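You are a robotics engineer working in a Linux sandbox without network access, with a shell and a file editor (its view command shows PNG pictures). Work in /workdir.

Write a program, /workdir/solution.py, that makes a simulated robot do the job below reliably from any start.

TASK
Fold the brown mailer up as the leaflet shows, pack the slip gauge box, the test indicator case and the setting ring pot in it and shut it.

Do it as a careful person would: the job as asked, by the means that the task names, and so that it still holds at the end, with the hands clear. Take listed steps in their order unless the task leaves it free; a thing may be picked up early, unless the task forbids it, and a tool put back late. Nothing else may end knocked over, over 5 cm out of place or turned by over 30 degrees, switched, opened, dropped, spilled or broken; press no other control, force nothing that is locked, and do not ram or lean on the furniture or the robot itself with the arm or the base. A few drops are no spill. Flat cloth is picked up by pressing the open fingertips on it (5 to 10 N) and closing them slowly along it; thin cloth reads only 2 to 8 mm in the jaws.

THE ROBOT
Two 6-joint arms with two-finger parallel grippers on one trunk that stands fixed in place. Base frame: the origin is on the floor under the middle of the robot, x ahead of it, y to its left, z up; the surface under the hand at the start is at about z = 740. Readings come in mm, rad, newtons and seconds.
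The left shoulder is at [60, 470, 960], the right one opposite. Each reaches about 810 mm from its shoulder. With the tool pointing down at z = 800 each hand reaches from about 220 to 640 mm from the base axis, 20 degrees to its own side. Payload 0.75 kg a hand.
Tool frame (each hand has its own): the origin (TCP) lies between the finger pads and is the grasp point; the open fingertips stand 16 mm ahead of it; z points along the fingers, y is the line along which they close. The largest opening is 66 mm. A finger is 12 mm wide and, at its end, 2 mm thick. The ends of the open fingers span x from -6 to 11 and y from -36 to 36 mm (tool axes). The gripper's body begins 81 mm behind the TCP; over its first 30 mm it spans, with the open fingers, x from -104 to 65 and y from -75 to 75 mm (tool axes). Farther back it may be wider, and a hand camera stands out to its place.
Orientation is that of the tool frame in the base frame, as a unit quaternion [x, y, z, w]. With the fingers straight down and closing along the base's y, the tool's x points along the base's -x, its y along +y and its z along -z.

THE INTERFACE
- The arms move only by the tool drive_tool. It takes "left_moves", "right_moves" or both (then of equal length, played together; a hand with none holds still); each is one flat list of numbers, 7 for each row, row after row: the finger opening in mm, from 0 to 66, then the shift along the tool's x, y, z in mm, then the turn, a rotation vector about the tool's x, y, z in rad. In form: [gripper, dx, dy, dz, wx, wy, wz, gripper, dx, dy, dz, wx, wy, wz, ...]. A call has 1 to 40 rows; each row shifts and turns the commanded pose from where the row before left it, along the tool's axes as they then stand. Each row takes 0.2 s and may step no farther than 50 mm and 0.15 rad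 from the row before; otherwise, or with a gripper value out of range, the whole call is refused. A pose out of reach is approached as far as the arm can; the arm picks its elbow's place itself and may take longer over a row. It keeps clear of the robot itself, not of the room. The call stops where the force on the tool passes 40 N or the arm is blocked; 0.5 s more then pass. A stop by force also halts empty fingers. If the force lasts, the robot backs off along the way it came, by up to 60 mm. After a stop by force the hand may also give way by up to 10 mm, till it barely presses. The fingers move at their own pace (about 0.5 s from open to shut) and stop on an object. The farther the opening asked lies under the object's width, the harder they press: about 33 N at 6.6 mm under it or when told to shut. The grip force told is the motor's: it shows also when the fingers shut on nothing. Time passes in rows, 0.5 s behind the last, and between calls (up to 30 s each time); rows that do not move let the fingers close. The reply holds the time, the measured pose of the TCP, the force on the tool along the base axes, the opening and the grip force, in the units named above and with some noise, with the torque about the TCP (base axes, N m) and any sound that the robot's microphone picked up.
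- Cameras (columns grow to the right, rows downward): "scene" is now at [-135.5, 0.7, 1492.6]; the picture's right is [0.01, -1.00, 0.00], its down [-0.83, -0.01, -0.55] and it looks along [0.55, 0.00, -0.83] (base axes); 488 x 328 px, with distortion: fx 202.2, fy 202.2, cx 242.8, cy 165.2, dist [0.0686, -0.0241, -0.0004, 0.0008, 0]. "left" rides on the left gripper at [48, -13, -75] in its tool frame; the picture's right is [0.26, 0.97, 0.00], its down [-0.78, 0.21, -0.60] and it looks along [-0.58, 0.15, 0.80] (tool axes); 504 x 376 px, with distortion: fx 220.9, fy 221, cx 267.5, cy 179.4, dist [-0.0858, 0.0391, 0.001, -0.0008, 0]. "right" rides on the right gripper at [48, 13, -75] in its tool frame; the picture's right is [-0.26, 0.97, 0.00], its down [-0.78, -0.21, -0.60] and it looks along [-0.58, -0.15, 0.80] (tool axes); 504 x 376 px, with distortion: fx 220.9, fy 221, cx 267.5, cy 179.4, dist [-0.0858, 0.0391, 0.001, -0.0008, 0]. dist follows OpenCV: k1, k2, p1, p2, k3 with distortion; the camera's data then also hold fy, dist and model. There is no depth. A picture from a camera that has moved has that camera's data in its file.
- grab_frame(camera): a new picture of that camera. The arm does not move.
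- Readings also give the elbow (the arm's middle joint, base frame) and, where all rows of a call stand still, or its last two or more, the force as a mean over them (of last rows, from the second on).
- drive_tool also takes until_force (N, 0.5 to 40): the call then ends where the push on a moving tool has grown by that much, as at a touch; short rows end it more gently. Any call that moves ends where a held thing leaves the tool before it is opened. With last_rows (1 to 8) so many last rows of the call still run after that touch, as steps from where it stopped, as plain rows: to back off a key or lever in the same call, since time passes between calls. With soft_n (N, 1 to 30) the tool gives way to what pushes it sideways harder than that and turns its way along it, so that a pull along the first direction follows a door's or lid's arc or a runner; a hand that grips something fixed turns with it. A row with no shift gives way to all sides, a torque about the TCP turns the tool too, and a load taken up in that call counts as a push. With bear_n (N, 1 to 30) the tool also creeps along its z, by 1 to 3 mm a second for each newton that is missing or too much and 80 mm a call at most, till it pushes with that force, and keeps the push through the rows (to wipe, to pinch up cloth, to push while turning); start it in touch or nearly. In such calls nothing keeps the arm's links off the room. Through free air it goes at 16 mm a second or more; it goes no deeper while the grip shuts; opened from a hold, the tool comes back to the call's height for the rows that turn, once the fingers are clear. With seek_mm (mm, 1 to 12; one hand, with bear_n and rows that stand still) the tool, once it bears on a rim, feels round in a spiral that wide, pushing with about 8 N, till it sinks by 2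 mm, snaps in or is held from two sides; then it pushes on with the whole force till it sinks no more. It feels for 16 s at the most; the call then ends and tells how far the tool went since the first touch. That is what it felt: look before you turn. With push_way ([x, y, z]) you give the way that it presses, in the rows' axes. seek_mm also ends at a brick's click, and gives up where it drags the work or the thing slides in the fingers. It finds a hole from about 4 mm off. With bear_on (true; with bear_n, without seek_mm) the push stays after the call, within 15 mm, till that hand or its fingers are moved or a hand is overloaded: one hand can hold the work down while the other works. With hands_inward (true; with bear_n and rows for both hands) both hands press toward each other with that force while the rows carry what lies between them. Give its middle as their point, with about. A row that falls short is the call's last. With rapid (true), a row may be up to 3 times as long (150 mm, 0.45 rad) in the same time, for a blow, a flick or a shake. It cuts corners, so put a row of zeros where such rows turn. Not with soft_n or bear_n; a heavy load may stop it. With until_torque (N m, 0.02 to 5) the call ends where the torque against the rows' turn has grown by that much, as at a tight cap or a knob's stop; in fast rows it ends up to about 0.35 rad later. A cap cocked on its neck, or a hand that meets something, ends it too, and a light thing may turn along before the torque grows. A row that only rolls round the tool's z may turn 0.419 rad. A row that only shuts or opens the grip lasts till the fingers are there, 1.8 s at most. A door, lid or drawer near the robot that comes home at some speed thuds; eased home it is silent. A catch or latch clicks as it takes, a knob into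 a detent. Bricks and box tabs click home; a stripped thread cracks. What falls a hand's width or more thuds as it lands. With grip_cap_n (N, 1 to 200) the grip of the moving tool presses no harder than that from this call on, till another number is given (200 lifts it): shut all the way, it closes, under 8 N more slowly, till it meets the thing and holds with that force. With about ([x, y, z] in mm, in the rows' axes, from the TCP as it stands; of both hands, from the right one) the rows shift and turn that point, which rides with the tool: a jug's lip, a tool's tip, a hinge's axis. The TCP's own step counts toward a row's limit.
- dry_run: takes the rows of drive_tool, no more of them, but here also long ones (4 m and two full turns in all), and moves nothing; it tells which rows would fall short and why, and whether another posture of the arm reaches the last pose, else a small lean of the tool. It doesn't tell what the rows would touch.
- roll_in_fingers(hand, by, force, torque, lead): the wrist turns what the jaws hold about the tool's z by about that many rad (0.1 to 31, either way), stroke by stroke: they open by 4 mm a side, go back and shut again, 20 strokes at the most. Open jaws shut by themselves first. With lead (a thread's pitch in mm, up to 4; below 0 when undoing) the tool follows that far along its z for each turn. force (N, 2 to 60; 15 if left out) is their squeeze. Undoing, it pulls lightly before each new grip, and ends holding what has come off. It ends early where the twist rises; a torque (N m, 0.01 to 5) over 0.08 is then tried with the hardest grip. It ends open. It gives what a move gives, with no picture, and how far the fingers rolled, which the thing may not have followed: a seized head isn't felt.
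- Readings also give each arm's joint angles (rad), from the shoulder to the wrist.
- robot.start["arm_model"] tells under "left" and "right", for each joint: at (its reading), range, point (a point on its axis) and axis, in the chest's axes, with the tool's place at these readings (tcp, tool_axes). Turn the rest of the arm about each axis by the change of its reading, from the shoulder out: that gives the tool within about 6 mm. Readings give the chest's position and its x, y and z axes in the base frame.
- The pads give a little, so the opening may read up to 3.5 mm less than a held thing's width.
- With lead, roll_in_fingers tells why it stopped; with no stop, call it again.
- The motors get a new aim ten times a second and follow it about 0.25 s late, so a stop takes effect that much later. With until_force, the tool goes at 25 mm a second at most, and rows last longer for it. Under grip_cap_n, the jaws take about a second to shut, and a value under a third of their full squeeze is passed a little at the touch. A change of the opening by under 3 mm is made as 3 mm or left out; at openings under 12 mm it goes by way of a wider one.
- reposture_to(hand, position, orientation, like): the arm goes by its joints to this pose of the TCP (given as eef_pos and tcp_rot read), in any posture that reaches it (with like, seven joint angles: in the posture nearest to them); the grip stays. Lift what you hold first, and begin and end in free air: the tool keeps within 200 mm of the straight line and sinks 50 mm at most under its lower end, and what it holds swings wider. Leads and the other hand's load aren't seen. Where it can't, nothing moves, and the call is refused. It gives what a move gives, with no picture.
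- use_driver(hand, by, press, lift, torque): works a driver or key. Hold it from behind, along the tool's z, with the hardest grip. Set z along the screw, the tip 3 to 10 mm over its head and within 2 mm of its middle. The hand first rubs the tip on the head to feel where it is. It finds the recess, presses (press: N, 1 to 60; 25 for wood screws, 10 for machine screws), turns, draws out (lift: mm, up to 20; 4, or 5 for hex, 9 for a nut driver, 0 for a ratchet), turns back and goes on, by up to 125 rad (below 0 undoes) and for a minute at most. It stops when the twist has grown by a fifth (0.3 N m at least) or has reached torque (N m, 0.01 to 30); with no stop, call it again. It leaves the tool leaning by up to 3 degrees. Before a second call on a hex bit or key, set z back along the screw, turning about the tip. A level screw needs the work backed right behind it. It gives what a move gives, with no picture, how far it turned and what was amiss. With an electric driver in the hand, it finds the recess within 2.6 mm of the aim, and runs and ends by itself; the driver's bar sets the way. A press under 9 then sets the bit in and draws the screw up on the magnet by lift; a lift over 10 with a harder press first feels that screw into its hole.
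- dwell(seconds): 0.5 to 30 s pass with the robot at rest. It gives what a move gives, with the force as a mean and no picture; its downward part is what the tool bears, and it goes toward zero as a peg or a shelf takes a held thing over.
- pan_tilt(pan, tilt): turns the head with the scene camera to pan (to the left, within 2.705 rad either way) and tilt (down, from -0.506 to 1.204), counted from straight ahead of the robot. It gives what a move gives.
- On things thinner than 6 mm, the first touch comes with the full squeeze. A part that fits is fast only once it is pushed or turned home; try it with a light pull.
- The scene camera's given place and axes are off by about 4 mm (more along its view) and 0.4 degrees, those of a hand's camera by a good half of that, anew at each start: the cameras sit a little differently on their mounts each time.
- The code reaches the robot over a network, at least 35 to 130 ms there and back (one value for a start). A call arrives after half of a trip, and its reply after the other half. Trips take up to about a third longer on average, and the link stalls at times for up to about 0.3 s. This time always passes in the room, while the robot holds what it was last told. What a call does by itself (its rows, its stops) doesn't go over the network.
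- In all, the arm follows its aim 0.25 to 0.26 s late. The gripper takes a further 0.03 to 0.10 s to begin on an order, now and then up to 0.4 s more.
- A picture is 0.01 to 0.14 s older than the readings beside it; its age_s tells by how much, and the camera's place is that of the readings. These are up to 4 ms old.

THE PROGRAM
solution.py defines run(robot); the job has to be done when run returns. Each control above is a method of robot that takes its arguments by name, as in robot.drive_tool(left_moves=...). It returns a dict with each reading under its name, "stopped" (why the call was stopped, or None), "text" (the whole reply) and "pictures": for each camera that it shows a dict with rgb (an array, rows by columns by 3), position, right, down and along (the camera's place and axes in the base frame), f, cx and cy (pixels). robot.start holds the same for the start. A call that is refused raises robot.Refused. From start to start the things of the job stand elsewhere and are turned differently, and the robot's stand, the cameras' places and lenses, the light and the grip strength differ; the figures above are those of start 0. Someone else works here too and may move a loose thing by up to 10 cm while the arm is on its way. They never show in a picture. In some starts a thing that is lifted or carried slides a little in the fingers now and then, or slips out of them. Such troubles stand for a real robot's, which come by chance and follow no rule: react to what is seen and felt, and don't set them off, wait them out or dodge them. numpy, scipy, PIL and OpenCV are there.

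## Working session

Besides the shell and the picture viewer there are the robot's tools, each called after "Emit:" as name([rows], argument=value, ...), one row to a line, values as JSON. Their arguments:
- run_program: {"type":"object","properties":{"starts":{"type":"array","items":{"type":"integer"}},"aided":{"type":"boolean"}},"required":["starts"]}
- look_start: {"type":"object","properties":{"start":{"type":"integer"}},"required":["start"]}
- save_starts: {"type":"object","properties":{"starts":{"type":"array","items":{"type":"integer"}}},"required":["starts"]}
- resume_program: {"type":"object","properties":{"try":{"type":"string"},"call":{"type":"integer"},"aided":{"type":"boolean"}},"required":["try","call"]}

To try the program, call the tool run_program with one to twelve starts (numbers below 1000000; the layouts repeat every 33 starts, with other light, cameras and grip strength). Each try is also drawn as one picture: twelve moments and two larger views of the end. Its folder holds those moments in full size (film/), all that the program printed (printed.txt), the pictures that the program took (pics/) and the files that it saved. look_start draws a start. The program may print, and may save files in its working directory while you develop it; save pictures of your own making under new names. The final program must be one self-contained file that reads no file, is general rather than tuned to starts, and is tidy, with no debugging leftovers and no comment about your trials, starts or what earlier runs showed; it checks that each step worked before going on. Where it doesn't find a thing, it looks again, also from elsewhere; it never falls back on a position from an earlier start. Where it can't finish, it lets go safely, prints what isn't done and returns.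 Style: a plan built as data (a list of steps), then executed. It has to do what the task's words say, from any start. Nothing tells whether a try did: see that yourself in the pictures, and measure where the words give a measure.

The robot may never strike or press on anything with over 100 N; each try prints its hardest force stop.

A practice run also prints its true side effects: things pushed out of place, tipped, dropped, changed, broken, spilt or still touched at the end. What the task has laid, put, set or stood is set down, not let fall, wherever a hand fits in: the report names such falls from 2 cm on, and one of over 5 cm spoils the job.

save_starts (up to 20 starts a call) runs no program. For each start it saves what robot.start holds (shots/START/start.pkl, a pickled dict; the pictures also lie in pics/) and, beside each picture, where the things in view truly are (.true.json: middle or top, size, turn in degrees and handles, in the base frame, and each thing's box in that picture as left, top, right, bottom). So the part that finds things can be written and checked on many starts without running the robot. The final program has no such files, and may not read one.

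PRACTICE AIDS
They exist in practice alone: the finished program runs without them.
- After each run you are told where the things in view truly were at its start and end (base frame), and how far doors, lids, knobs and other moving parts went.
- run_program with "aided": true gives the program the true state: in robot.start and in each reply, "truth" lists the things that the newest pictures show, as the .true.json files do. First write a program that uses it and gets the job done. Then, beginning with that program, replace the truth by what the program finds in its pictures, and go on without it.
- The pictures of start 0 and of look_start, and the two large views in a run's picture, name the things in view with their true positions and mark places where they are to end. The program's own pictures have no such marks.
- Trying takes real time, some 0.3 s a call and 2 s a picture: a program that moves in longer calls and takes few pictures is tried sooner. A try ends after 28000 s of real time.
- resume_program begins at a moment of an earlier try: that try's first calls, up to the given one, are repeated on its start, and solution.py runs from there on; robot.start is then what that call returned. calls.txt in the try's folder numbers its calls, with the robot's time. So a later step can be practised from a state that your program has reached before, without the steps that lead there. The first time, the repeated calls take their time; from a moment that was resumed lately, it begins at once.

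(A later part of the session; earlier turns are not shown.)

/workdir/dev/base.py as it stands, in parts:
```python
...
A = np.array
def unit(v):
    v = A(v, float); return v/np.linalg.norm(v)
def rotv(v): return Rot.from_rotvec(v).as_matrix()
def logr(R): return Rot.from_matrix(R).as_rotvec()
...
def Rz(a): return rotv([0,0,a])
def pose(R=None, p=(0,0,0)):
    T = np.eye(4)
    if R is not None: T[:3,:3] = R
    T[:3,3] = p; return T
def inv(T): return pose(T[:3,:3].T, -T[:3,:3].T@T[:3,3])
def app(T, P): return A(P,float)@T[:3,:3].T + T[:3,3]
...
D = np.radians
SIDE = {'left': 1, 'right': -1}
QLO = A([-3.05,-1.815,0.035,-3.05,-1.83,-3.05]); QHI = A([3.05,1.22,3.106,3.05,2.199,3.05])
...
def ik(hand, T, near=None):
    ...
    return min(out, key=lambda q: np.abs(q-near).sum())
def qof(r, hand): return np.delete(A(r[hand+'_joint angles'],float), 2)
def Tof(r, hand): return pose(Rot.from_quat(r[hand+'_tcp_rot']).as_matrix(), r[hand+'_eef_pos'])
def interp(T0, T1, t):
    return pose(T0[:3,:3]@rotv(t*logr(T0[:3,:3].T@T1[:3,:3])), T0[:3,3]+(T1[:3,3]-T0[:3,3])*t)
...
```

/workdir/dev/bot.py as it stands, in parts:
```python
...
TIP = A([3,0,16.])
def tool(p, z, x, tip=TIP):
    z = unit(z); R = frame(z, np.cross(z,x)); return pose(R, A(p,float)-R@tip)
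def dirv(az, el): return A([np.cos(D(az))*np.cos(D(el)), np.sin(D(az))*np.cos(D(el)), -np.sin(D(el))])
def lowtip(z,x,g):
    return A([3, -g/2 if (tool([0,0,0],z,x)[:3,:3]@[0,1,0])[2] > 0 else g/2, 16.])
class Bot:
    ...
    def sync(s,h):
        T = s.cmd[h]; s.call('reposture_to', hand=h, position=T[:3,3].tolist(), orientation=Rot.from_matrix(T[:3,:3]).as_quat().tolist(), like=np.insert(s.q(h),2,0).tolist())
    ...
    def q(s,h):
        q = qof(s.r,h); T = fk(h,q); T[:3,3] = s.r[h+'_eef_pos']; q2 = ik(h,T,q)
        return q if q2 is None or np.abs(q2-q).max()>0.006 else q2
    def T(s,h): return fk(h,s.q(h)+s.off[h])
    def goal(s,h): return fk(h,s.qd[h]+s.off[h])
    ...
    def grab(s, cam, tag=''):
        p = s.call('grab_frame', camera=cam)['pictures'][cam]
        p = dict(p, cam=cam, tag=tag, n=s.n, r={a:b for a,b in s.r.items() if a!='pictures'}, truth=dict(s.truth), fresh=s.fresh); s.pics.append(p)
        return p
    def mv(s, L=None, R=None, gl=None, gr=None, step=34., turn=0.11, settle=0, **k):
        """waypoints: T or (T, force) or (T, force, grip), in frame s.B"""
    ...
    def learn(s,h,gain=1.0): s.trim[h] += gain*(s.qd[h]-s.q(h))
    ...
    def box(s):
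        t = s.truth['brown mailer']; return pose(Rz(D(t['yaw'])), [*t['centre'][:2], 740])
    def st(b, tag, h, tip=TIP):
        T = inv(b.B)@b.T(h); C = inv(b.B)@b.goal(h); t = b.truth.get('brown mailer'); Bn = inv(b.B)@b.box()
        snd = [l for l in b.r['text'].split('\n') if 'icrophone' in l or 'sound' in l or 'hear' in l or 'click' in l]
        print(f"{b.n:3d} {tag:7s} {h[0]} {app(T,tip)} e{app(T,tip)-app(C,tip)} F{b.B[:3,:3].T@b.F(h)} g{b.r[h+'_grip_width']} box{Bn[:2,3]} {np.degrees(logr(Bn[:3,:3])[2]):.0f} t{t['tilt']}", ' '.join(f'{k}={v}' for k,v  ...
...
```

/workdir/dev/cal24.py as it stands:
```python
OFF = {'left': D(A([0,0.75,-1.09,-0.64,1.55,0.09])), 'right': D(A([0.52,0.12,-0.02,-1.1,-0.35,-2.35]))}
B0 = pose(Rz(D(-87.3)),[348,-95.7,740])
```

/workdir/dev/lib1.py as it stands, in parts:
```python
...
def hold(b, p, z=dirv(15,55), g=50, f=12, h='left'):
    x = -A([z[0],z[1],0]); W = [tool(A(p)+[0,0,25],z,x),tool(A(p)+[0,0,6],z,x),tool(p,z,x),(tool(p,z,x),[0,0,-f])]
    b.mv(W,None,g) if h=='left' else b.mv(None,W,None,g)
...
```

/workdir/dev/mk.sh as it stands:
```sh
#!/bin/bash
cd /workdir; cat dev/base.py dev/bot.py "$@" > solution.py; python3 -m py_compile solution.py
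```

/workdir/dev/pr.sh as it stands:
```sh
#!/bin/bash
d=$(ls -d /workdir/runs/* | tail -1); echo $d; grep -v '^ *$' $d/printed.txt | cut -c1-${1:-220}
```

```bash
cd /workdir; cat dev/e7.py; cat dev/e5.py; grep -v '^ *$' runs/016_start24/printed.txt | cut -c1-170 | head -30
```

```text
def main(b):
    b.sync('left'); b.sync('right')
    Rz_ = dirv(100,85); Rx_ = [0,-1,0]
    b.mv(None, [tool([30,0,150],Rz_,Rx_),tool([30,0,10],Rz_,Rx_)], None, 60); b.grab('right'); b.B = b.box()
    H = tool([30,0,3],dirv(90,85),Rx_); b.mv(None,(H,[0,0,-8]),step=5); b.st('press','right')
    G = pose(Rz(D(-90)),[400,-55,740]); b.mv(None,(inv(b.B)@G@H,[0,0,-8]),step=12); b.B = G; b.st('slid','right')
    b.mv(None,[tool([30,0,10],dirv(90,85),Rx_),tool([30,0,120],Rz_,Rx_)]); b.st('up','right'); b.B = b.box()
    Lz = dirv(25,62); Lx = -dirv(25,0)
    z = dirv(180,84); x = [0,-1,0]; g = 40; low = lowtip(z,x,g)
    b.mv(tool([-30,0,120],Lz,Lx), tool([225,0,100],z,x,low), 60, g); b.grab('right')
    b.mv([tool([-30,0,15],Lz,Lx),tool([-30,0,3],Lz,Lx),(tool([-30,0,3],Lz,Lx),[0,0,-12])], None, settle=2); b.st('hold','left'); b.B = b.box()
    R = lambda r,th: tool([155+r*np.cos(D(th)),0,0.5+r*np.sin(D(th))],z,x,low)
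    b.mv(None, [R(65,20),R(57,5)], step=10); b.st('near','right',low); b.learn('right')
    b.mv(None, [R(56,0),(R(56,0),[0,0,-2])], step=3); b.st('down','right',low)
    b.mv(None, [(R(53.5,0),[-6,0,-1.5])], step=3); b.st('push','right',low)
    for a0 in range(0,90,10):
        b.mv(None, [(R(53.5,a),-6*A([np.cos(D(a)),0,np.sin(D(a))])) for a in range(a0+2,a0+11,2)]); b.st(f'a{a0+10}','right',low)
        if a0 in (20,50): b.grab('right')
    b.mv(None, R(90,60)); b.st('off','right',low); b.grab('right')
def main(b):
    b.sync('right'); b.grab('right'); b.B = b.box()
    z = dirv(180,62); x = [0,-1,0]; g = 0
    R = lambda r,th,zz=z: tool([95+r*np.cos(D(th))+2.5*np.sin(D(th)),76,1.5+r*np.sin(D(th))-2.5*np.cos(D(th))],zz,x)
    b.mv(None, [R(80,45),R(65,25),R(42,25,dirv(180,52))], None, 0); b.st('under','right')
    def go(top, hold=0, r=38):
        b.mv(None, [R(r,a,dirv(180,min(52+max(a-40,0)*0.3,80))) for a in list(range(40,top,10))+[top]], step=8, settle=1); b.st(f'to{top}','right')
        if hold: b.call('dwell',seconds=hold); b.st(f'hold{hold}','right')
        b.mv(None, [R(r,a,dirv(180,min(52+max(a-40,0)*0.3,80))) for a in range(top,29,-10)], step=8, settle=1); b.st(f'back','right')
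    go(90); go(90); go(90,30); go(120); go(150); go(150,20); go(172); go(180); go(180,20)
    b.grab('right')
  5 press   r [31.3 -0.5  3.5] e[ 1.3 -0.5  0.5] F[ 6.3 -5.6 17. ] g59.3 box[-1.   0.1] 0 t0  
  6 slid    r [26.9 -7.8  3.4] e[-3.1 -7.8  0.4] F[ 4.9 -5.8 14. ] g59.3 box[-4. -8.] 0 t0  
  7 up      r [ 30.6   0.4 119.2] e[ 0.6  0.4 -0.8] F[ 0.5 -0.  -1.6] g60.1 box[-4. -6.] 0 t0  
 10 hold    l [-29.9  -0.4   4.4] e[ 0.1 -0.4  1.4] F[-1.6 -1.5 21. ] g60.1 box[0. 0.] 0 t0  
 11 near    r [212.4   1.7   5.1] e[ 0.6  1.7 -0.4] F[ 1.6 -1.9  0.5] g40.2 box[0. 0.] 0 t0  
 12 down    r [209.7   0.4  -0.2] e[-1.3  0.4 -0.7] F[-0.3  3.1  5.4] g39.8 box[0. 0.] 0 t0  
 13 push    r [208.2   0.5   0.3] e[-0.3  0.5 -0.2] F[ 6.8 -2.8  0.2] g41.3 box[0. 0.] 0 t0  
 14 a10     r [207.2   1.1   9.7] e[-0.5  1.1 -0.1] F[ 5.   1.7 -2.3] g41.3 box[0. 0.] 1 t0 row=2.9 rwt=2.3 riw=1.9 
 15 a20     r [206.    1.2  18.2] e[ 0.8  1.2 -0.6] F[ 4.8  0.9 -3.3] g41.0 box[0. 0.] 1 t0 row=4.9 rwt=4.8 riw=4.3 
 16 a30     r [204.3   1.1  26.2] e[ 2.9  1.1 -1. ] F[ 5.1  1.4 -1.4] g41.0 box[0. 0.] 1 t0 row=6 rwt=8 riw=7 
 18 a40     r [201.7   1.2  31.8] e[ 5.7  1.2 -3.1] F[ 5.2  0.4 -0.6] g41.3 box[0. 0.] 1 t0 row=7 rwt=11 riw=10 
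 19 a50     r [197.9   1.1  38.6] e[ 8.5  1.1 -2.9] F[ 6.9 -1.2  0. ] g41.3 box[0. 0.] 1 t0 row=7 rwt=15 riw=14 
 20 a60     r [186.7   1.   45.8] e[ 4.9  1.  -1. ] F[5.2 0.5 0.8] g41.0 box[0. 0.] 1 t0 rwt=38 riw=15 
 22 a70     r [183.    0.9  48.2] e[ 9.7  0.9 -2.6] F[ 8.3 -3.5  6.3] g41.3 box[0. 0.] 1 t0 rwt=43 riw=14 
 23 a80     r [178.    0.9  51.1] e[13.7  0.9 -2. ] F[10.2 -6.1 11.9] g41.7 box[0. 0.] 1 t0 rwt=49 riw=14 
 24 a90     r [162.1   0.9  56.2] e[7.1 0.9 2.2] F[ 5.2 -5.3 15.4] g40.6 box[0. 0.] 1 t0 rwt=45 riw=38 
 25 off     r [200.   -0.6  78.6] e[ 0.  -0.6  0.2] F[-1.7  2.7 -1.3] g40.2 box[0. 0.] 1 t0 rwt=23 riw=16 
```

```bash
cd /workdir; cat >> dev/lib1.py <<'E'
UP = A([0,0,1.])
def M(b,h,W,g=None,**k): return b.mv(W,None,g,None,**k) if h=='left' else b.mv(None,W,None,g,**k)
def slide(b,h,G,p=(20,20),x=(1,0,0),f=10):
    H = tool([*p,3],-UP,x); M(b,h,[pose(None,90*UP)@H,pose(None,8*UP)@H],60); M(b,h,(H,-f*UP),step=5)
    n = 1+int(np.linalg.norm(logr((inv(b.B)@G)[:3,:3]))/0.1)
    M(b,h,[(interp(np.eye(4),inv(b.B)@G,(i+1)/n)@H,-f*UP) for i in range(n)],step=12); b.B = G
    M(b,h,[pose(None,8*UP)@H,pose(None,110*UP)@H]); b.st('slid',h); b.B = b.box()
E
cat > dev/e11.py <<'E'
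def main(b):
    b.sync('left'); b.sync('right'); b.grab('right'); b.B = b.box()
    slide(b,'right',pose(Rz(D(-180)),[410,-50,740]))
    h='left'; z = dirv(90,86); x = [1,0,0]; g = 30; low = lowtip(z,x,g); Hz = dirv(-110,58); Hx = -dirv(-110,0); hp = A([20,10,3.5]); H = tool(hp,Hz,Hx)
    b.mv(tool([20,-135,100],z,x,low),pose(None,100*UP)@H,g,50); b.grab('left')
    hold(b,hp,Hz,f=22,h='right'); b.st('hold','right'); b.B = b.box()
    d = lambda a: A([0,-np.cos(D(a)),np.sin(D(a))]); t = lambda a: d(a+90); R = lambda r,a,dz=0: tool(A([22,-56.5,dz])+r*d(a),z,x,low)
    M(b,h,[R(61,0,20),R(57,0,5)],step=20); b.st('near',h,low); b.learn(h)
    M(b,h,[R(56,0),(R(56,0),-3*UP)],step=3); b.st('down',h,low)
    for P in (4,8,12):
        b.mv((R(53.1,0),-P*d(0)-4*UP),(H,[0,-P*0.4,-22]),step=3); b.st(f'push{P}',h,low)
    b.st('hold','right')
    Pa = lambda a: P*np.interp(a,[0,20,40,60],[1,1,.4,.3]); Ta = lambda a: np.interp(a,[0,12,20,40],[0,3,3,1])
    for aa in ([0,2],[4,6],[8,10],[12,14],[16,18],[21,24],[27,30],[35,40],[45,50]):
        b.mv([(R(52.5,a),-Pa(a)*d(a)+Ta(a)*t(a)) for a in aa],[(H,[0,-Pa(a)*0.4*np.cos(D(a)),-22]) for a in aa],step=6); b.st(f'a{aa[-1]}',h,low)
    b.grab('left')
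E
dev/mk.sh dev/cal24.py dev/lib1.py dev/e11.py
```

```text
(no output)
```

Emit:
resume_program(try="016_start24", call=7, aided=true)

```text
start 24: the program ran to its end; ended at 48 s after 25 calls; force stops 0; side effects: parcel is still touched; picture: runs/024_start24/film.png
truly, at the start (base frame, mm): brown mailer middle [348.0, -96.0, 741.0], turned -87.0 degrees; slip gauge box middle [553.0, 241.0, 754.0], turned -89.0 degrees; brown mailer inside top [352.0, -96.0, 743.0], turned -87.0 degrees; test indicator case middle [473.0, 246.0, 754.0], turned -98.0 degrees; setting ring pot middle [395.0, 250.0, 754.0], turned -93.0 degrees; outgoing tray middle [473.0, 246.0, 747.0], turned -93.0 degrees; red banana plug middle [552.0, 345.0, 746.0], turned -90.0 degrees; red banana plug middle [552.0, 385.0, 746.0], turned -90.0 degrees; yellow banana plug middle [552.0, 430.0, 746.0], turned -90.0 degrees; brown mailer front wall middle [265.0, -99.0, 741.0], turned to 0.0 degrees (shut 90.0, open 0.0); brown mailer left front ear middle [261.0, 20.0, 741.0], turned to -0.0 degrees (shut 90.0, open 0.0); brown mailer left outer wall middle [342.0, 29.0, 741.0], turned to -0.0 degrees (shut 90.0, open 0.0); brown mailer left inner wall middle [340.0, 88.0, 741.0], turned to 0.0 degrees (shut 90.0, open 0.0); brown mailer left wall top middle [341.0, 59.0, 741.0], turned to 0.0 degrees (shut 90.0, open 0.0); brown mailer right front ear middle [272.0, -219.0, 741.0], turned to -0.0 degrees (shut 90.0, open 0.0); brown mailer back wall middle [431.0, -92.0, 741.0], turned to -0.0 degrees (shut 90.0, open 0.0)
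truly, at the end (base frame, mm): brown mailer middle [396.0, -38.0, 741.0], turned -92.0 degrees; slip gauge box middle [553.0, 241.0, 754.0], turned -89.0 degrees; brown mailer inside top [400.0, -38.0, 743.0], turned -92.0 degrees; setting ring pot middle [395.0, 250.0, 754.0], turned -93.0 degrees; brown mailer front wall middle [313.0, -35.0, 742.0], turned to 0.0 degrees (shut 90.0, open 0.0); brown mailer back wall middle [479.0, -41.0, 741.0], turned to 0.0 degrees (shut 90.0, open 0.0); brown mailer right outer wall middle [391.0, -163.0, 742.0], turned to 0.0 degrees (shut 90.0, open 0.0); brown mailer right back ear middle [473.0, -161.0, 742.0], turned to 0.0 degrees (shut 90.0, open 0.0); brown mailer right front ear middle [310.0, -155.0, 742.0], turned to 0.0 degrees (shut 90.0, open 0.0); brown mailer right wall top middle [390.0, -193.0, 742.0], turned to 0.0 degrees (shut 90.0, open 0.0); brown mailer left front ear middle [318.0, 84.0, 742.0], turned to 0.0 degrees (shut 90.0, open 0.0); brown mailer left outer wall middle [400.0, 87.0, 742.0], turned to 0.0 degrees (shut 90.0, open 0.0); brown mailer lid middle [560.0, -44.0, 741.0], turned to -0.0 degrees (shut 90.0, open 0.0); brown mailer left back ear middle [481.0, 79.0, 742.0], turned to 0.0 degrees (shut 90.0, open 0.0); brown mailer right inner wall middle [389.0, -222.0, 742.0], turned to -0.0 degrees (shut 90.0, open 0.0); brown mailer right lid wing middle [558.0, -150.0, 742.0], turned to 0.0 degrees (shut 90.0, open 0.0)
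truly, parts that move: brown mailer front wall turns from 90 (shut) to 0 (open) degrees: 0 at the start, 0 to 15.3 on the way, 0 at the end; brown mailer left front ear turns from 90 (shut) to 0 (open) degrees: -0 at the start, -0 to -0 on the way, 0 at the end; brown mailer left outer wall turns from 90 (shut) to 0 (open) degrees: -0 at the start, -0 to -0 on the way, 0 at the end; brown mailer left inner wall turns from 90 (shut) to 0 (open) degrees: 0 at the start, 0 to 0 on the way, 0 at the end; brown mailer left wall top turns from 90 (shut) to 0 (open) degrees: 0 at the start, 0 to 0 on the way, 0 at the end; brown mailer right front ear turns from 90 (shut) to 0 (open) degrees: -0 at the start, -0 to -0 on the way, 0 at the end; brown mailer back wall turns from 90 (shut) to 0 (open) degrees: -0 at the start, -0 to -0 on the way, 0 at the end; brown mailer right outer wall turns from 90 (shut) to 0 (open) degrees: 0 at the start, 0 to 0 on the way, 0 at the end
```

```bash
cd /workdir; dev/pr.sh 200
```

```text
/workdir/runs/024_start24
  7 slid    r [ 20.1  20.7 112. ] e[ 0.1  0.7 -1. ] F[-1.6 -0.8 -1.5] g60.1 box[ 15. -12.] 88 t0  
 10 hold    r [20.7 10.7  5.5] e[0.7 0.7 2. ] F[ 1.6 -0.5 25.4] g50.3 box[-0.  1.] 0 t0  
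 11 near    l [  21.1 -112.2    4.9] e[-0.9  1.3 -0.1] F[-6.2 -3.4  1.6] g30.0 box[0. 0.] 0 t0  
 12 down    l [  22.  -111.9   -0.6] e[-0.   0.6 -0.6] F[ 1.8  1.4 10.9] g30.0 box[0. 0.] 0 t0  
 13 push4   l [  22.5 -111.2    0.2] e[ 0.5 -1.6  0.2] F[-5.1 -6.5  6.1] g29.2 box[0. 0.] 0 t0  
 14 push8   l [  21.8 -108.6   -0.2] e[-0.2  1.  -0.2] F[-0.3 -8.1  5.4] g31.6 box[0. 0.] 0 t0  
 15 push12  l [  21.9 -107.9   -0.1] e[-0.1  1.7 -0.1] F[  2.7 -10.7   3.4] g32.8 box[0. 0.] 0 t0  
 15 hold    r [20.9  9.7  5.6] e[ 0.9 -0.3  2.1] F[ 1.6  3.8 23.4] g50.3 box[0. 0.] 0 t0  
 16 a2      l [  21.7 -108.     0.8] e[-0.3  1.  -1.1] F[  1.4 -11.7  -2.9] g32.8 box[0. 0.] 0 t0 fw=0.7 
 17 a6      l [  21.7 -107.9    2.2] e[-0.3  0.8 -3.3] F[ 5.8 -9.3 -2.9] g32.8 box[0. 0.] 0 t0 fw=2.5 
 18 a10     l [  21.7 -107.9    6. ] e[-0.3  0.3 -3.1] F[  3.6 -10.   -4. ] g32.8 box[0. 0.] 0 t0 fw=7 
 19 a14     l [  21.7 -107.2    8.9] e[-0.3  0.3 -3.8] F[  5.6 -10.2  -4. ] g32.8 box[0. 0.] 0 t0 fw=10 
 20 a18     l [  21.6 -106.2   14. ] e[-0.4  0.2 -2.3] F[  2.5 -10.3  -5.9] g32.4 box[0. 0.] 0 t0 fw=15 
 21 a24     l [  8.9 -77.8  19.2] e[-13.1  26.7  -2.2] F[ 1.1  0.4 -2.2] g30.0 box[0. 0.] 0 t0  
 22 a30     l [  4.8 -67.8  24.8] e[-17.2  34.2  -1.5] F[ 1.5  0.6 -2.9] g30.0 box[0. 0.] 0 t0  
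 23 a40     l [ 10.4 -76.6  31.2] e[-11.6  20.1  -2.5] F[-5.  -0.7 -1.6] g30.0 box[0. 0.] 0 t0  
 24 a50     l [ 10.5 -77.3  31.8] e[-11.5  13.   -8.4] F[-8.5 -4.2 -2.6] g30.0 box[0. 0.] 0 t0  
```

```bash
cd /workdir
cat > dev/model.py <<'E'
def hinge(p, ax, a):
    R = rotv(unit(ax)*D(a)); return pose(R, A(p,float)-R@A(p,float))
def mirror(P): return P+[(-x,y) for x,y in P[::-1] if x]
PAN = {'base': (None,None,None,mirror([(98,-56.5),(98,56.5)])),
 'fw': ('base',(0,-56.5),(-1,0),mirror([(0,-99.3),(7.4,-102.5),(10.5,-109.6),(95,-109.6),(95,-56.5)])),
 'bw': ('base',(0,56.5),(1,0),mirror([(95,56.5),(95,109.5)])),
 'lid': ('bw',(0,109.5),(1,0),mirror([(87,109.5),(87,219)])),
 'tuck': ('lid',(0,219),(1,0),mirror([(82,219),(82,246),(80.5,253),(76.5,259.5),(70.5,263.7),(63,265)]))}
for n,s in (('l',-1),('r',1)):
    m = lambda P,t=1: [(s*x,t*y) for x,y in P]
    ear = [(95,58),(146.4,62),(146.4,92),(123,105.2),(95,108)]
    PAN[n+'fe'] = ('fw',(95*s,0),(0,-s),m(ear,-1)); PAN[n+'be'] = ('bw',(95*s,0),(0,-s),m(ear))
    PAN[n+'lw'] = ('lid',(87*s,0),(0,-s),m([(87,112),(99,115.7),(106,121.4),(114,130),(122,142),(130.5,158),(130.5,197.5),(87,212)]))
    PAN[n+'ow'] = ('base',(98.3*s,0),(0,-s),m([(98.3,-54.5),(151.3,-54.5),(151.3,54.5),(98.3,54.5)]))
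    PAN[n+'wt'] = (n+'ow',(151.3*s,0),(0,-s),m([(151.3,-54),(158.2,-54),(158.2,54),(151.3,54)]))
    PAN[n+'iw'] = (n+'wt',(158.2*s,0),(0,-s),m([(158.2,-54),(208.5,-51),(208.5,-40),(211,-39),(211,-20),(208.5,-19),(208.5,19),(211,20),(211,39),(208.5,40),(208.5,51),(158.2,54)]))
def frames(ang):
    F = {}
    for n,(par,p,ax,_) in PAN.items(): F[n] = np.eye(4) if par is None else F[par]@hinge((*p,1.5),(*ax,0),ang.get(n,0))
    return F
E
cat > dev/coll.py <<'E'
import os; _d=os.path.dirname(os.path.abspath(__file__))
for _f in ('base.py','bot.py','model.py'): exec(open(_d+'/'+_f).read())
from scipy.ndimage import distance_transform_edt as edt, map_coordinates
from scipy.spatial import cKDTree
SD={}
for n,(_,_,_,P) in PAN.items():
    im=np.zeros((900,900),np.uint8); cv2.fillPoly(im,[np.round((A(P)+450)*16).astype(np.int32)],1,shift=4); SD[n]=edt(im==0)
def loft(a,b,st=5):
    (x0,x1,y0,y1,z0),(X0,X1,Y0,Y1,z1)=a,b; out=[]; n=int(abs(z1-z0)/st)+1
    for i,t in enumerate(np.linspace(0,1,n+1)):
        xa,xb,ya,yb,z=A(a)*(1-t)+A(b)*t
        X,Y=np.meshgrid(np.linspace(xa,xb,int(abs(xb-xa)/st)+2),np.linspace(ya,yb,int(abs(yb-ya)/st)+2)); m=np.ones(X.shape,bool)
        if 0<i<n: m[1:-1,1:-1]=0
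        out.append(np.c_[X[m],Y[m],0*X[m]+z])
    return np.vstack(out)
FING=np.vstack([loft((-2,8,0,2,16),(-21,16,2,22,-32),3),loft((-21,16,2,22,-32),(-29,19,4,26,-55)),loft((-29,19,4,26,-55),(-30,20,4,30,-81))])
BODY={'rail':loft((-38,29,-75,75,-81),(-38,29,-75,75,-105),7),'block':loft((-104,0,-26,26,-100),(-104,0,-26,26,-160),7),'cam':loft((29,65,-30,30,-72),(29,65,-30,30,-111),7),'body':loft((-35,35,-40,40,-105),(-35,35,-40,40,-225),8)}
def parts(g,skip=12):
    F=FING[FING[:,2]<16-skip]
    return dict(BODY,fp=F+[0,g/2,0],fm=(F+[0,g/2,0])*[1,-1,1])
B0=pose(Rz(D(-90)),[385,-20,740])
def clear(T,g,ang,skip=12,B=B0,other=None,ign=(),BT=np.eye(4)):
    """min clearance of the gripper (box frame) -> sorted [(d,part,what)]"""
    F=frames(ang); out=[]
    for k,P in parts(g,skip).items():
        W=app(T,P); best=(W[:,2].min(),k,'table'); Wb=app(B,W)
        ds=np.hypot(np.maximum(Wb[:,0]-178,0),np.maximum(Wb[:,2]-865,0)).min(); best=min(best,(ds,k,'stand'))
        for n in PAN:
            if n in ign: continue
            Q=app(inv(BT@F[n]),W); d=np.hypot(map_coordinates(SD[n],[Q[:,1]+450,Q[:,0]+450],order=0,mode='nearest'),np.maximum(np.abs(Q[:,2]-1.5)-1.5,0)).min()
            best=min(best,(d,k,n))
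        if other is not None: best=min(best,(other.query(W)[0].min(),k,'other'))
        out.append(best)
    return sorted(out)
def cloud(T,g): return cKDTree(app(T,np.vstack(list(parts(g,0).values()))))
def reach(h,T,B=B0):
    q=ik(h,B@T)
    if q is None: return -1,None
    return min((q-QLO).min(),(QHI-q).min(),q[2]-0.8,q[4]-0.1),q
def show(tag,h,T,g,ang,**k):
    c=clear(T,g,ang,**k); m,q=reach(h,T,k.get('B',B0))
    print(f"{tag:10s} m={m:.2f} q={None if q is None else np.round(q,1).tolist()}",' '.join(f'{p}/{w}={d:.0f}' for d,p,w in c[:3]))
E
cat > /tmp/q.py <<'E'
import sys; sys.path.insert(0,'/workdir/dev')
from coll import *
import time
t=time.time()
ang=dict(fw=87,bw=87,lfe=95,lbe=95,rfe=95,rbe=95,lwt=20,liw=20)
res=[]
for az in range(-10,91,15):
  for el in (55,62,70,78):
    for roll in range(-150,151,30):
      z=dirv(az,el); T=tool([-10,-5,3],z,rotv(z*D(roll))@-dirv(az,0)); m,q=reach('left',T)
      if m<0.1: continue
      c=clear(T,0,ang,ign=('base',)); c=[x for x in c if x[2]!='table' or x[1][0]!='f']; res.append((round(c[0][0]),az,el,roll,round(m,2),c[0][1:]))
for r in sorted(res)[::-1][:12]: print(r)
print(time.time()-t)
E
python3 /tmp/q.py
```

```text
(13, 50, 78, 150, np.float64(0.33), ('fp', 'fw'))
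(12, 35, 78, 120, np.float64(0.33), ('cam', 'lid'))
(10, 65, 78, 150, np.float64(0.31), ('fm', 'fw'))
(10, 50, 70, 60, np.float64(0.39), ('fm', 'fw'))
(10, 50, 70, -120, np.float64(0.4), ('fp', 'fw'))
(10, 35, 70, -150, np.float64(0.4), ('rail', 'lid'))
(9, 80, 78, 90, np.float64(0.27), ('rail', 'lid'))
(9, 65, 78, -120, np.float64(0.29), ('rail', 'lid'))
(9, 20, 70, 120, np.float64(0.4), ('cam', 'lid'))
(8, 65, 78, 60, np.float64(0.29), ('rail', 'lid'))
(8, 50, 78, 120, np.float64(0.32), ('fm', 'fw'))
(8, 50, 70, 30, np.float64(0.38), ('fm', 'fw'))
1.9211087226867676
```

```bash
cd /workdir; cat > dev/lib2.py <<'E'
UP = A([0,0,1.]); HAND = {-1:'left',1:'right'}
def M(b,h,W,g=None,**k): return b.mv(W,None,g,None,**k) if h=='left' else b.mv(None,W,None,g,**k)
def MM(b,h,W,V,**k): return b.mv(W,V,**k) if h=='left' else b.mv(V,W,**k)
def sh(T,d): return pose(None,d)@T
def now(b,h): return inv(b.B)@b.goal(h)
def aim(p,az,el,roll=0,tip=TIP,s=1):
    """tool points along (az,el); roll 0 = camera underneath; s=-1 mirrors in x"""
    az = az if s>0 else 180-az; z = dirv(az,el); return tool([s*p[0],p[1],p[2]],z,rotv(z*D(roll*s))@-dirv(az,0),tip)
def lower(az,el,roll,g,s=1): return A([3,-g/2*np.sign(aim((0,0,0),az,el,roll,s=s)[2,1]),16.])
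def park(b,s,g=0): return aim((190,-60,170),170,65,0,s=s)
def press(b,s,p,az=180,el=60,roll=0,f=20,up=60):
    H = aim(p,az,el,roll,s=s); M(b,HAND[s],[sh(H,up*UP),sh(H,8*UP)],0); M(b,HAND[s],[H,(H,-f*UP)],step=4); return H
def unpress(b,s,up=60):
    H = now(b,HAND[s]); M(b,HAND[s],[H,sh(H,up*UP)])
def crease_inner(b,s,top=95,P=7):
    h = HAND[s]; g = 30; o = (180,85,90); low = lower(*o,g,s)
    d = lambda a: A([s*np.cos(D(a)),0,np.sin(D(a))]); R = lambda r,a,dz=0: aim((155+r*np.cos(D(a)),0,dz+r*np.sin(D(a))),*o,low,s)
    MM(b,h,R(62,0,110),aim((20,0,110),170,58,s=-s),**{'gl' if s<0 else 'gr':g}); b.grab(h)
    H = press(b,-s,(0,0,3),170,58); b.st('hold',HAND[-s]); b.B = b.box()
    M(b,h,[R(62,0,20),R(58,0,5)],g,step=25); b.st('near',h,low); b.learn(h)
    M(b,h,[R(57,0),(R(57,0),-3*UP),(R(53.5,0),-P*d(0)-3*UP)],step=3); b.st('push',h,low)
    for aa in (range(0,31,5),range(35,61,5),range(65,top+1,5)):
        M(b,h,[(R(54,a,0.5+a/20),-P*d(a)) for a in aa]); b.st(f'a{aa[-1]}',h,low)
    M(b,h,[R(56,top,5),R(58,70,5),R(60,45,5),R(75,45,5),R(110,70)]); b.st('off',h,low); unpress(b,-s,100)
E
cat > dev/e12.py <<'E'
def main(b):
    b.sync('left'); b.sync('right'); b.grab('right'); b.B = b.box()
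    crease_inner(b,1); crease_inner(b,-1); b.mv(park(b,-1),park(b,1)); b.grab('scene'); b.st('end','left')
E
cat > dev/mk.sh <<'E'
#!/bin/bash
cd /workdir; cat dev/base.py dev/bot.py dev/model.py dev/cal24.py dev/lib2.py "$@" > solution.py; python3 -m py_compile solution.py
E
cat > dev/fake.py <<'E'
"""offline check of solution.py: kinematics/limits only"""
import sys,pickle,numpy as np
ns={}; exec(open('/workdir/solution.py').read(),ns); globals().update({k:v for k,v in ns.items() if k[0]!='_'})
class Fake:
    def __init__(s,run,n):
        L=pickle.load(open(f'/workdir/runs/{run}/log.pkl','rb'))['log']; s.start=dict(L[n][3]); s.T={h:Tof(s.start,h) for h in SIDE}; s.q={h:qof(s.start,h) for h in SIDE}; s.rows=0
    def rep(s):
        r=dict(s.start,stopped=None,text='',pictures={c:{} for c in('left','right','scene')})
        for h in SIDE:
            q=ik(h,s.T[h],s.q[h])
            if q is None: raise RuntimeError('cmd unreachable')
            s.q[h]=q; r[h+'_joint angles']=np.insert(q,2,0); r[h+'_eef_pos']=s.T[h][:3,3]; r[h+'_tcp_rot']=Rot.from_matrix(s.T[h][:3,:3]).as_quat()
        return r
    def drive_tool(s,**k):
        for h in SIDE:
            for row in np.reshape(k.get(h+'_moves',[]),(-1,7)):
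                assert np.linalg.norm(row[1:4])<=50 and np.linalg.norm(row[4:])<=0.15,(h,row)
                s.T[h]=s.T[h]@pose(rotv(row[4:]),row[1:4]); s.rep()
        return s.rep()
    def __getattr__(s,n): return lambda **k: s.rep()
import io,contextlib,traceback
b=Bot(Fake(sys.argv[1],int(sys.argv[2])))
try:
    with contextlib.redirect_stdout(io.StringIO()): main(b)
    print('ok',b.n,'calls')
except Exception as e: print(''.join(traceback.format_exc().splitlines(True)[-12:]),b.n)
E
dev/mk.sh dev/e12.py; python3 dev/fake.py 024_start24 2
```

```text
Traceback (most recent call last):
  File "/workdir/dev/fake.py", line 22, in <module>
    b=Bot(Fake(sys.argv[1],int(sys.argv[2])))
          ~~~~^^^^^^^^^^^^^^^^^^^^^^^^^^^^^^
  File "/workdir/dev/fake.py", line 6, in __init__
    L=pickle.load(open(f'/workdir/runs/{run}/log.pkl','rb'))['log']; s.start=dict(L[n][3]); s.T={h:Tof(s.start,h) for h in SIDE}; s.q={h:qof(s.start,h) for h in SIDE}; s.rows=0
                                                                                                   ~~~^^^^^^^^^^^
  File "<string>", line 52, in Tof
KeyError: 'left_tcp_rot'
```

```bash
cd /workdir; sed -i "s/s.start=dict(L\[n\]\[3\]);/s.start={}; [s.start.update(l[3]) for l in L[:n+1 or None]];/" dev/fake.py; python3 dev/fake.py 024_start24 2
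```

```text
ok 27 calls
```

Emit:
resume_program(try="016_start24", call=7, aided=true)

```text
start 24: the program ran to its end; ended at 57 s after 27 calls; force stops 0; side effects: none; picture: runs/025_start24/film.png
truly, at the start (base frame, mm): brown mailer middle [348.0, -96.0, 741.0], turned -87.0 degrees; slip gauge box middle [553.0, 241.0, 754.0], turned -89.0 degrees; brown mailer inside top [352.0, -96.0, 743.0], turned -87.0 degrees; test indicator case middle [473.0, 246.0, 754.0], turned -98.0 degrees; setting ring pot middle [395.0, 250.0, 754.0], turned -93.0 degrees; outgoing tray middle [473.0, 246.0, 747.0], turned -93.0 degrees; red banana plug middle [552.0, 345.0, 746.0], turned -90.0 degrees; red banana plug middle [552.0, 385.0, 746.0], turned -90.0 degrees; yellow banana plug middle [552.0, 430.0, 746.0], turned -90.0 degrees; brown mailer front wall middle [265.0, -99.0, 741.0], turned to 0.0 degrees (shut 90.0, open 0.0); brown mailer left front ear middle [261.0, 20.0, 741.0], turned to -0.0 degrees (shut 90.0, open 0.0); brown mailer left outer wall middle [342.0, 29.0, 741.0], turned to -0.0 degrees (shut 90.0, open 0.0); brown mailer left inner wall middle [340.0, 88.0, 741.0], turned to 0.0 degrees (shut 90.0, open 0.0); brown mailer left wall top middle [341.0, 59.0, 741.0], turned to 0.0 degrees (shut 90.0, open 0.0); brown mailer right front ear middle [272.0, -219.0, 741.0], turned to -0.0 degrees (shut 90.0, open 0.0); brown mailer back wall middle [431.0, -92.0, 741.0], turned to -0.0 degrees (shut 90.0, open 0.0)
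truly, at the end (base frame, mm): brown mailer middle [395.0, -48.0, 742.0], turned -90.0 degrees; slip gauge box middle [553.0, 241.0, 754.0], turned -89.0 degrees; brown mailer inside top [399.0, -48.0, 743.0], turned -90.0 degrees; setting ring pot middle [395.0, 250.0, 754.0], turned -93.0 degrees; brown mailer left inner wall middle [394.0, 129.0, 762.0], turned to 2.7 degrees (shut 90.0, open 0.0); brown mailer right inner wall middle [396.0, -227.0, 760.0], turned to 2.6 degrees (shut 90.0, open 0.0); brown mailer left wall top middle [394.0, 106.0, 744.0], turned to 35.2 degrees (shut 90.0, open 0.0); brown mailer right wall top middle [396.0, -203.0, 743.0], turned to 32.7 degrees (shut 90.0, open 0.0); brown mailer right front ear middle [314.0, -169.0, 742.0], turned to 0.0 degrees (shut 90.0, open 0.0); brown mailer left front ear middle [312.0, 71.0, 742.0], turned to 0.0 degrees (shut 90.0, open 0.0); brown mailer right outer wall middle [395.0, -173.0, 742.0], turned to 0.0 degrees (shut 90.0, open 0.0); brown mailer left outer wall middle [394.0, 77.0, 742.0], turned to 0.3 degrees (shut 90.0, open 0.0); brown mailer left back ear middle [476.0, 72.0, 742.0], turned to 0.0 degrees (shut 90.0, open 0.0); brown mailer right back ear middle [477.0, -168.0, 742.0], turned to 0.0 degrees (shut 90.0, open 0.0); outgoing tray middle [473.0, 246.0, 747.0], turned -93.0 degrees; brown mailer front wall middle [312.0, -49.0, 742.0], turned to 0.0 degrees (shut 90.0, open 0.0)
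truly, parts that move: brown mailer front wall turns from 90 (shut) to 0 (open) degrees: 0 at the start, 0 to 0 on the way, 0 at the end; brown mailer left front ear turns from 90 (shut) to 0 (open) degrees: -0 at the start, -0 to -0 on the way, 0 at the end; brown mailer left outer wall turns from 90 (shut) to 0 (open) degrees: -0 at the start, -0 to 6.3 on the way, 0.3 at the end; brown mailer left inner wall turns from 90 (shut) to 0 (open) degrees: 0 at the start, 0 to 15.7 on the way, 2.7 at the end; brown mailer left wall top turns from 90 (shut) to 0 (open) degrees: 0 at the start, 0 to 73.5 on the way, 35.2 at the end; brown mailer right front ear turns from 90 (shut) to 0 (open) degrees: -0 at the start, -0 to -0 on the way, 0 at the end; brown mailer back wall turns from 90 (shut) to 0 (open) degrees: -0 at the start, -0 to -0 on the way, -0 at the end; brown mailer right outer wall turns from 90 (shut) to 0 (open) degrees: 0 at the start, -0.1 to 6.2 on the way, 0 at the end
```

```bash
cd /workdir; dev/pr.sh 200
```

```text
/workdir/runs/025_start24
  7 hold    l [1.1 0.3 4.5] e[1.1 0.3 1.5] F[ 4.7  3.9 23.4] g0.0 box[0. 0.] 0 t0  
  8 near    r [213.5   1.2   6.7] e[0.5 1.2 1.7] F[ 0.8 -2.3  1.7] g30.0 box[0. 0.] 0 t0  
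  9 push    r [207.2   1.9   0.1] e[-1.3  1.9  0.1] F[ 8.  -2.4  6.6] g31.6 box[0. 0.] 0 t0  
 10 a30     r [203.1   1.6  27.5] e[ 1.4  1.6 -1.5] F[ 5.   3.2 -2.3] g31.2 box[0. 0.] 0 t0 row=6 rwt=9 riw=8 
 11 a60     r [186.4   0.8  47.4] e[ 4.4  0.8 -2.9] F[ 3.3  2.6 -1.2] g30.8 box[-1.  0.] 0 t0 row=1.4 rwt=37 riw=15 
 12 a95     r [155.    0.8  58.3] e[ 4.7  0.8 -0.7] F[ 4.5 -4.5 14.4] g30.4 box[-1.  0.] 0 t0 rwt=70 riw=18 
 13 off     r [192.   -0.1 101.8] e[-0.6 -0.1 -1.5] F[ 0.3  1.1 -2.3] g30.0 box[-1.  0.] 0 t0 rwt=33 riw=2.6 
 18 hold    r [-0.7  1.9  5.7] e[-0.7  1.9  2.7] F[-0.6  0.4 23.6] g0.0 box[-3.  1.] 0 t0 rwt=33 
 19 near    l [-213.5    0.2    5.5] e[-0.5  0.2  0.5] F[-2.5 -3.2  1.1] g30.0 box[0. 0.] 0 t0  
 20 push    l [-206.9   -0.3   -0.7] e[ 1.6 -0.3 -0.7] F[-9.7 -4.   4.3] g31.6 box[1. 0.] 0 t0  
 21 a30     l [-203.5   -0.3   26.2] e[-1.8 -0.3 -2.8] F[-4.7  1.1 -2.3] g31.2 box[1. 0.] 0 t0 low=6 lwt=8 liw=8 
 22 a60     l [-187.    -0.1   44.9] e[-5.  -0.1 -5.4] F[-7.4 -2.9  2.7] g30.8 box[1. 0.] 0 t0 rwt=33 lwt=37 liw=16 
 23 a95     l [-154.     0.1   57.8] e[-3.7  0.1 -1.2] F[-3.8 -4.2  9.9] g30.4 box[1. 0.] 0 t0 rwt=33 lwt=74 liw=16 
 24 off     l [-193.5   -1.2  102.6] e[-0.8 -1.2 -0.8] F[-0.3 -0.1 -1.8] g30.0 box[1. 0.] 0 t0 rwt=33 low=0.3 lwt=35 liw=2.7 
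 27 end     l [-189.7  -60.6  169.4] e[ 0.3 -0.6 -0.6] F[ 3.3  2.9 -0.1] g30.0 box[0. 0.] 0 t0 rwt=33 riw=2.6 low=0.3 lwt=35 liw=2.7 
```

```bash
cd /workdir; cat > /tmp/q.py <<'E'
import sys; sys.path.insert(0,'/workdir/dev')
from coll import *
exec(open('/workdir/dev/lib2.py').read())
def touch(ang,names,u,R,g=0,tip=TIP):
    F=frames(ang)[names[0]]; T=pose(R,app(F,[*u,0])-R@tip); P=np.vstack(list(parts(g,-1).values())); Q=app(inv(F)@T,P)
    ins=np.zeros(len(Q),bool)
    for n in names: ins|=map_coordinates(SD[n],[Q[:,1]+450,Q[:,0]+450],order=0,mode='nearest')==0
    k=np.argmax(np.where(ins,Q[:,2],-1e9)); return sh(T,-Q[k,2]*F[:3,2]),Q[k]
B=pose(Rz(D(-90)),[395,-30,740])
for o in [(180,45,180),(195,42,150),(195,38,0),(200,40,90)]:
  print(o)
  for a in (15,40,60,80,100,120,140,160):
    ang=dict(bw=a,lwt=35,rwt=35); R=aim((0,0,0),*o)[:3,:3]
    T,q=touch(ang,['lid','rlw','rbe','bw'],(np.interp(a,[15,90,140],[112,100,85]),185),R); show(f'{a} {q}','right',T,0,ang,B=B,ign=('lid','rlw'))
for o in [(0,45,0),(-10,45,0),(10,45,0),(10,45,90),(25,45,0)]:
  for a in (110,130): show(f'hold{o} {a}','left',aim((-50,-20,3),*o),0,dict(bw=a,lwt=35),B=B,ign=('base',),skip=30)
E
python3 /tmp/q.py
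```

```text
(180, 45, 180)
15 [130.4 183.5 110.2] m=-0.17 q=[0.3, 1.4, 0.7, 0.9, 1.0, 1.4] fm/table=-71 fp/table=-71 block/table=-67
40 [131.1 195.3  44.6] m=0.24 q=[0.3, 1.0, 1.1, 0.9, 1.0, 1.4] fm/tuck=49 fp/tuck=49 cam/tuck=52
60 [127.4 198.9  26.6] m=0.45 q=[0.4, 0.8, 1.3, 0.9, 1.0, 1.4] fm/tuck=38 fp/tuck=39 cam/tuck=53
80 [130.  197.7  17.4] m=0.63 q=[0.4, 0.6, 1.5, 1.0, 0.9, 1.4] fm/tuck=32 fp/tuck=34 cam/tuck=52
100 [131.2 197.2  13. ] m=0.73 q=[0.5, 0.5, 1.8, 1.0, 0.8, 1.3] fm/tuck=27 fp/tuck=32 cam/tuck=52
120 [122.4 199.3   7.7] m=0.63 q=[0.5, 0.4, 1.9, 1.2, 0.7, 1.2] fm/tuck=22 fp/tuck=30 cam/tuck=57
140 [ 88.5 184.3   4. ] m=0.54 q=[0.6, 0.4, 2.1, 1.4, 0.6, 1.0] fm/tuck=21 fp/tuck=30 cam/tuck=67
160 [ 88.5 185.7   4. ] m=0.51 q=[0.6, 0.5, 2.2, 1.6, 0.6, 0.8] fm/tuck=27 fp/tuck=35 block/riw=45
(195, 42, 150)
15 [131.3 196.6  31.3] m=-0.27 q=[0.3, 1.3, 0.5, 0.9, 1.4, 0.8] block/table=2 fm/table=3 fp/table=6
40 [131.1 194.5  23.1] m=0.02 q=[0.3, 1.1, 0.8, 0.9, 1.3, 0.8] fp/tuck=35 fm/tuck=44 block/table=64
60 [130.9 198.   21. ] m=0.27 q=[0.3, 0.9, 1.1, 0.9, 1.3, 0.8] fp/tuck=34 fm/tuck=40 cam/tuck=58
80 [122.8 201.2  13.4] m=0.51 q=[0.4, 0.7, 1.3, 0.9, 1.2, 0.7] fp/tuck=31 fm/tuck=35 cam/tuck=55
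100 [115.7 203.    6.7] m=0.65 q=[0.4, 0.6, 1.6, 1.0, 1.1, 0.7] fp/tuck=29 fm/tuck=31 cam/tuck=58
120 [ 89.9 189.5   2.8] m=0.72 q=[0.5, 0.5, 1.8, 1.1, 1.0, 0.6] fp/tuck=27 fm/tuck=28 cam/tuck=63
140 [ 88.2 181.2   2. ] m=0.72 q=[0.5, 0.5, 1.9, 1.2, 0.9, 0.4] fm/tuck=26 fp/tuck=28 block/riw=57
160 [ 88.2 182.1   3.2] m=0.66 q=[0.6, 0.6, 2.0, 1.3, 0.8, 0.3] block/riw=26 fm/tuck=29 rail/riw=33
(195, 38, 0)
15 [131.  196.   39.1] m=-0.32 q=[0.3, 1.4, 0.5, 0.9, 1.4, -1.8] fm/table=-2 fp/table=-2 cam/table=1
40 [127.  198.9  34.5] m=-0.05 q=[0.3, 1.1, 0.8, 0.9, 1.3, -1.8] fm/tuck=41 fp/tuck=42 cam/table=62
60 [116.7 202.2  19.9] m=0.29 q=[0.3, 0.9, 1.1, 1.0, 1.3, -1.9] fm/tuck=34 fp/tuck=35 rail/tuck=73
80 [113.2 203.6  10.9] m=0.51 q=[0.4, 0.7, 1.4, 1.0, 1.2, -1.9] fm/tuck=30 fp/tuck=31 rail/tuck=74
100 [128.9 199.3   4.5] m=0.65 q=[0.4, 0.6, 1.6, 1.1, 1.1, -2.0] fp/tuck=26 fm/tuck=28 rail/tuck=75
120 [ 94.5 182.2   3. ] m=0.71 q=[0.5, 0.5, 1.8, 1.1, 1.0, -2.1] fp/tuck=22 fm/tuck=27 rail/tuck=78
140 [ 88.5 183.3   3.7] m=0.71 q=[0.5, 0.5, 1.9, 1.3, 0.9, -2.3] fp/tuck=24 fm/tuck=31 cam/riw=56
160 [ 88.5 184.7   4.1] m=0.63 q=[0.5, 0.6, 2.0, 1.4, 0.9, -2.4] cam/riw=21 fp/tuck=30 fm/tuck=37
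(200, 40, 90)
15 [131.3 196.1  38. ] m=-1.00 q=None fm/table=-0 rail/table=2 fp/table=6
40 [123.3 199.8  25. ] m=-0.20 q=[0.3, 1.2, 0.6, 0.9, 1.5, -0.2] fp/tuck=36 fm/tuck=46 rail/tuck=65
60 [115.7 200.4  14.5] m=0.18 q=[0.3, 0.9, 1.0, 0.9, 1.4, -0.3] fp/tuck=32 fm/tuck=42 rail/tuck=64
80 [112.5 204.4   8.4] m=0.47 q=[0.4, 0.8, 1.3, 0.9, 1.3, -0.4] fp/tuck=31 fm/tuck=40 rail/tuck=65
100 [ 97.5 187.4   4.8] m=0.60 q=[0.4, 0.6, 1.5, 1.0, 1.2, -0.4] fp/tuck=29 fm/tuck=37 rail/tuck=69
120 [ 93.9 185.8   4.5] m=0.68 q=[0.5, 0.5, 1.7, 1.0, 1.1, -0.5] fp/tuck=26 fm/tuck=34 cam/tuck=74
140 [ 87.9 187.3   3.9] m=0.68 q=[0.5, 0.5, 1.9, 1.1, 1.0, -0.6] fp/tuck=26 fm/tuck=32 rail/riw=56
160 [ 87.9 188.5   2.9] m=0.63 q=[0.5, 0.6, 1.9, 1.3, 0.9, -0.8] rail/riw=17 fp/tuck=31 fm/tuck=34
hold(0, 45, 0) 110 m=0.44 q=[0.8, 0.8, 1.7, 1.5, 0.5, -2.1] block/lid=0 body/llw=0 rail/llw=0
hold(0, 45, 0) 130 m=0.44 q=[0.8, 0.8, 1.7, 1.5, 0.5, -2.1] block/llw=0 body/llw=0 fp/lid=0
hold(-10, 45, 0) 110 m=0.41 q=[0.7, 0.8, 1.6, 1.3, 0.7, -2.0] block/lid=0 body/llw=0 rail/lid=0
hold(-10, 45, 0) 130 m=0.41 q=[0.7, 0.8, 1.6, 1.3, 0.7, -2.0] block/llw=0 body/llw=0 fm/llw=0
hold(10, 45, 0) 110 m=0.31 q=[0.8, 0.7, 1.8, 1.8, 0.4, -2.2] block/lid=0 rail/llw=0 body/llw=1
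hold(10, 45, 0) 130 m=0.31 q=[0.8, 0.7, 1.8, 1.8, 0.4, -2.2] block/llw=0 body/llw=0 fp/lid=0
hold(10, 45, 90) 110 m=0.31 q=[0.8, 0.7, 1.8, 1.8, 0.4, 2.5] cam/llw=0 rail/liw=0 body/llw=8
hold(10, 45, 90) 130 m=0.31 q=[0.8, 0.7, 1.8, 1.8, 0.4, 2.5] block/llw=0 body/llw=0 cam/llw=0
hold(25, 45, 0) 110 m=0.16 q=[0.9, 0.7, 1.9, 2.4, 0.3, -2.6] block/tuck=0 rail/llw=0 cam/liw=10
hold(25, 45, 0) 130 m=0.16 q=[0.9, 0.7, 1.9, 2.4, 0.3, -2.6] block/llw=0 fp/llw=0 rail/llw=0
```

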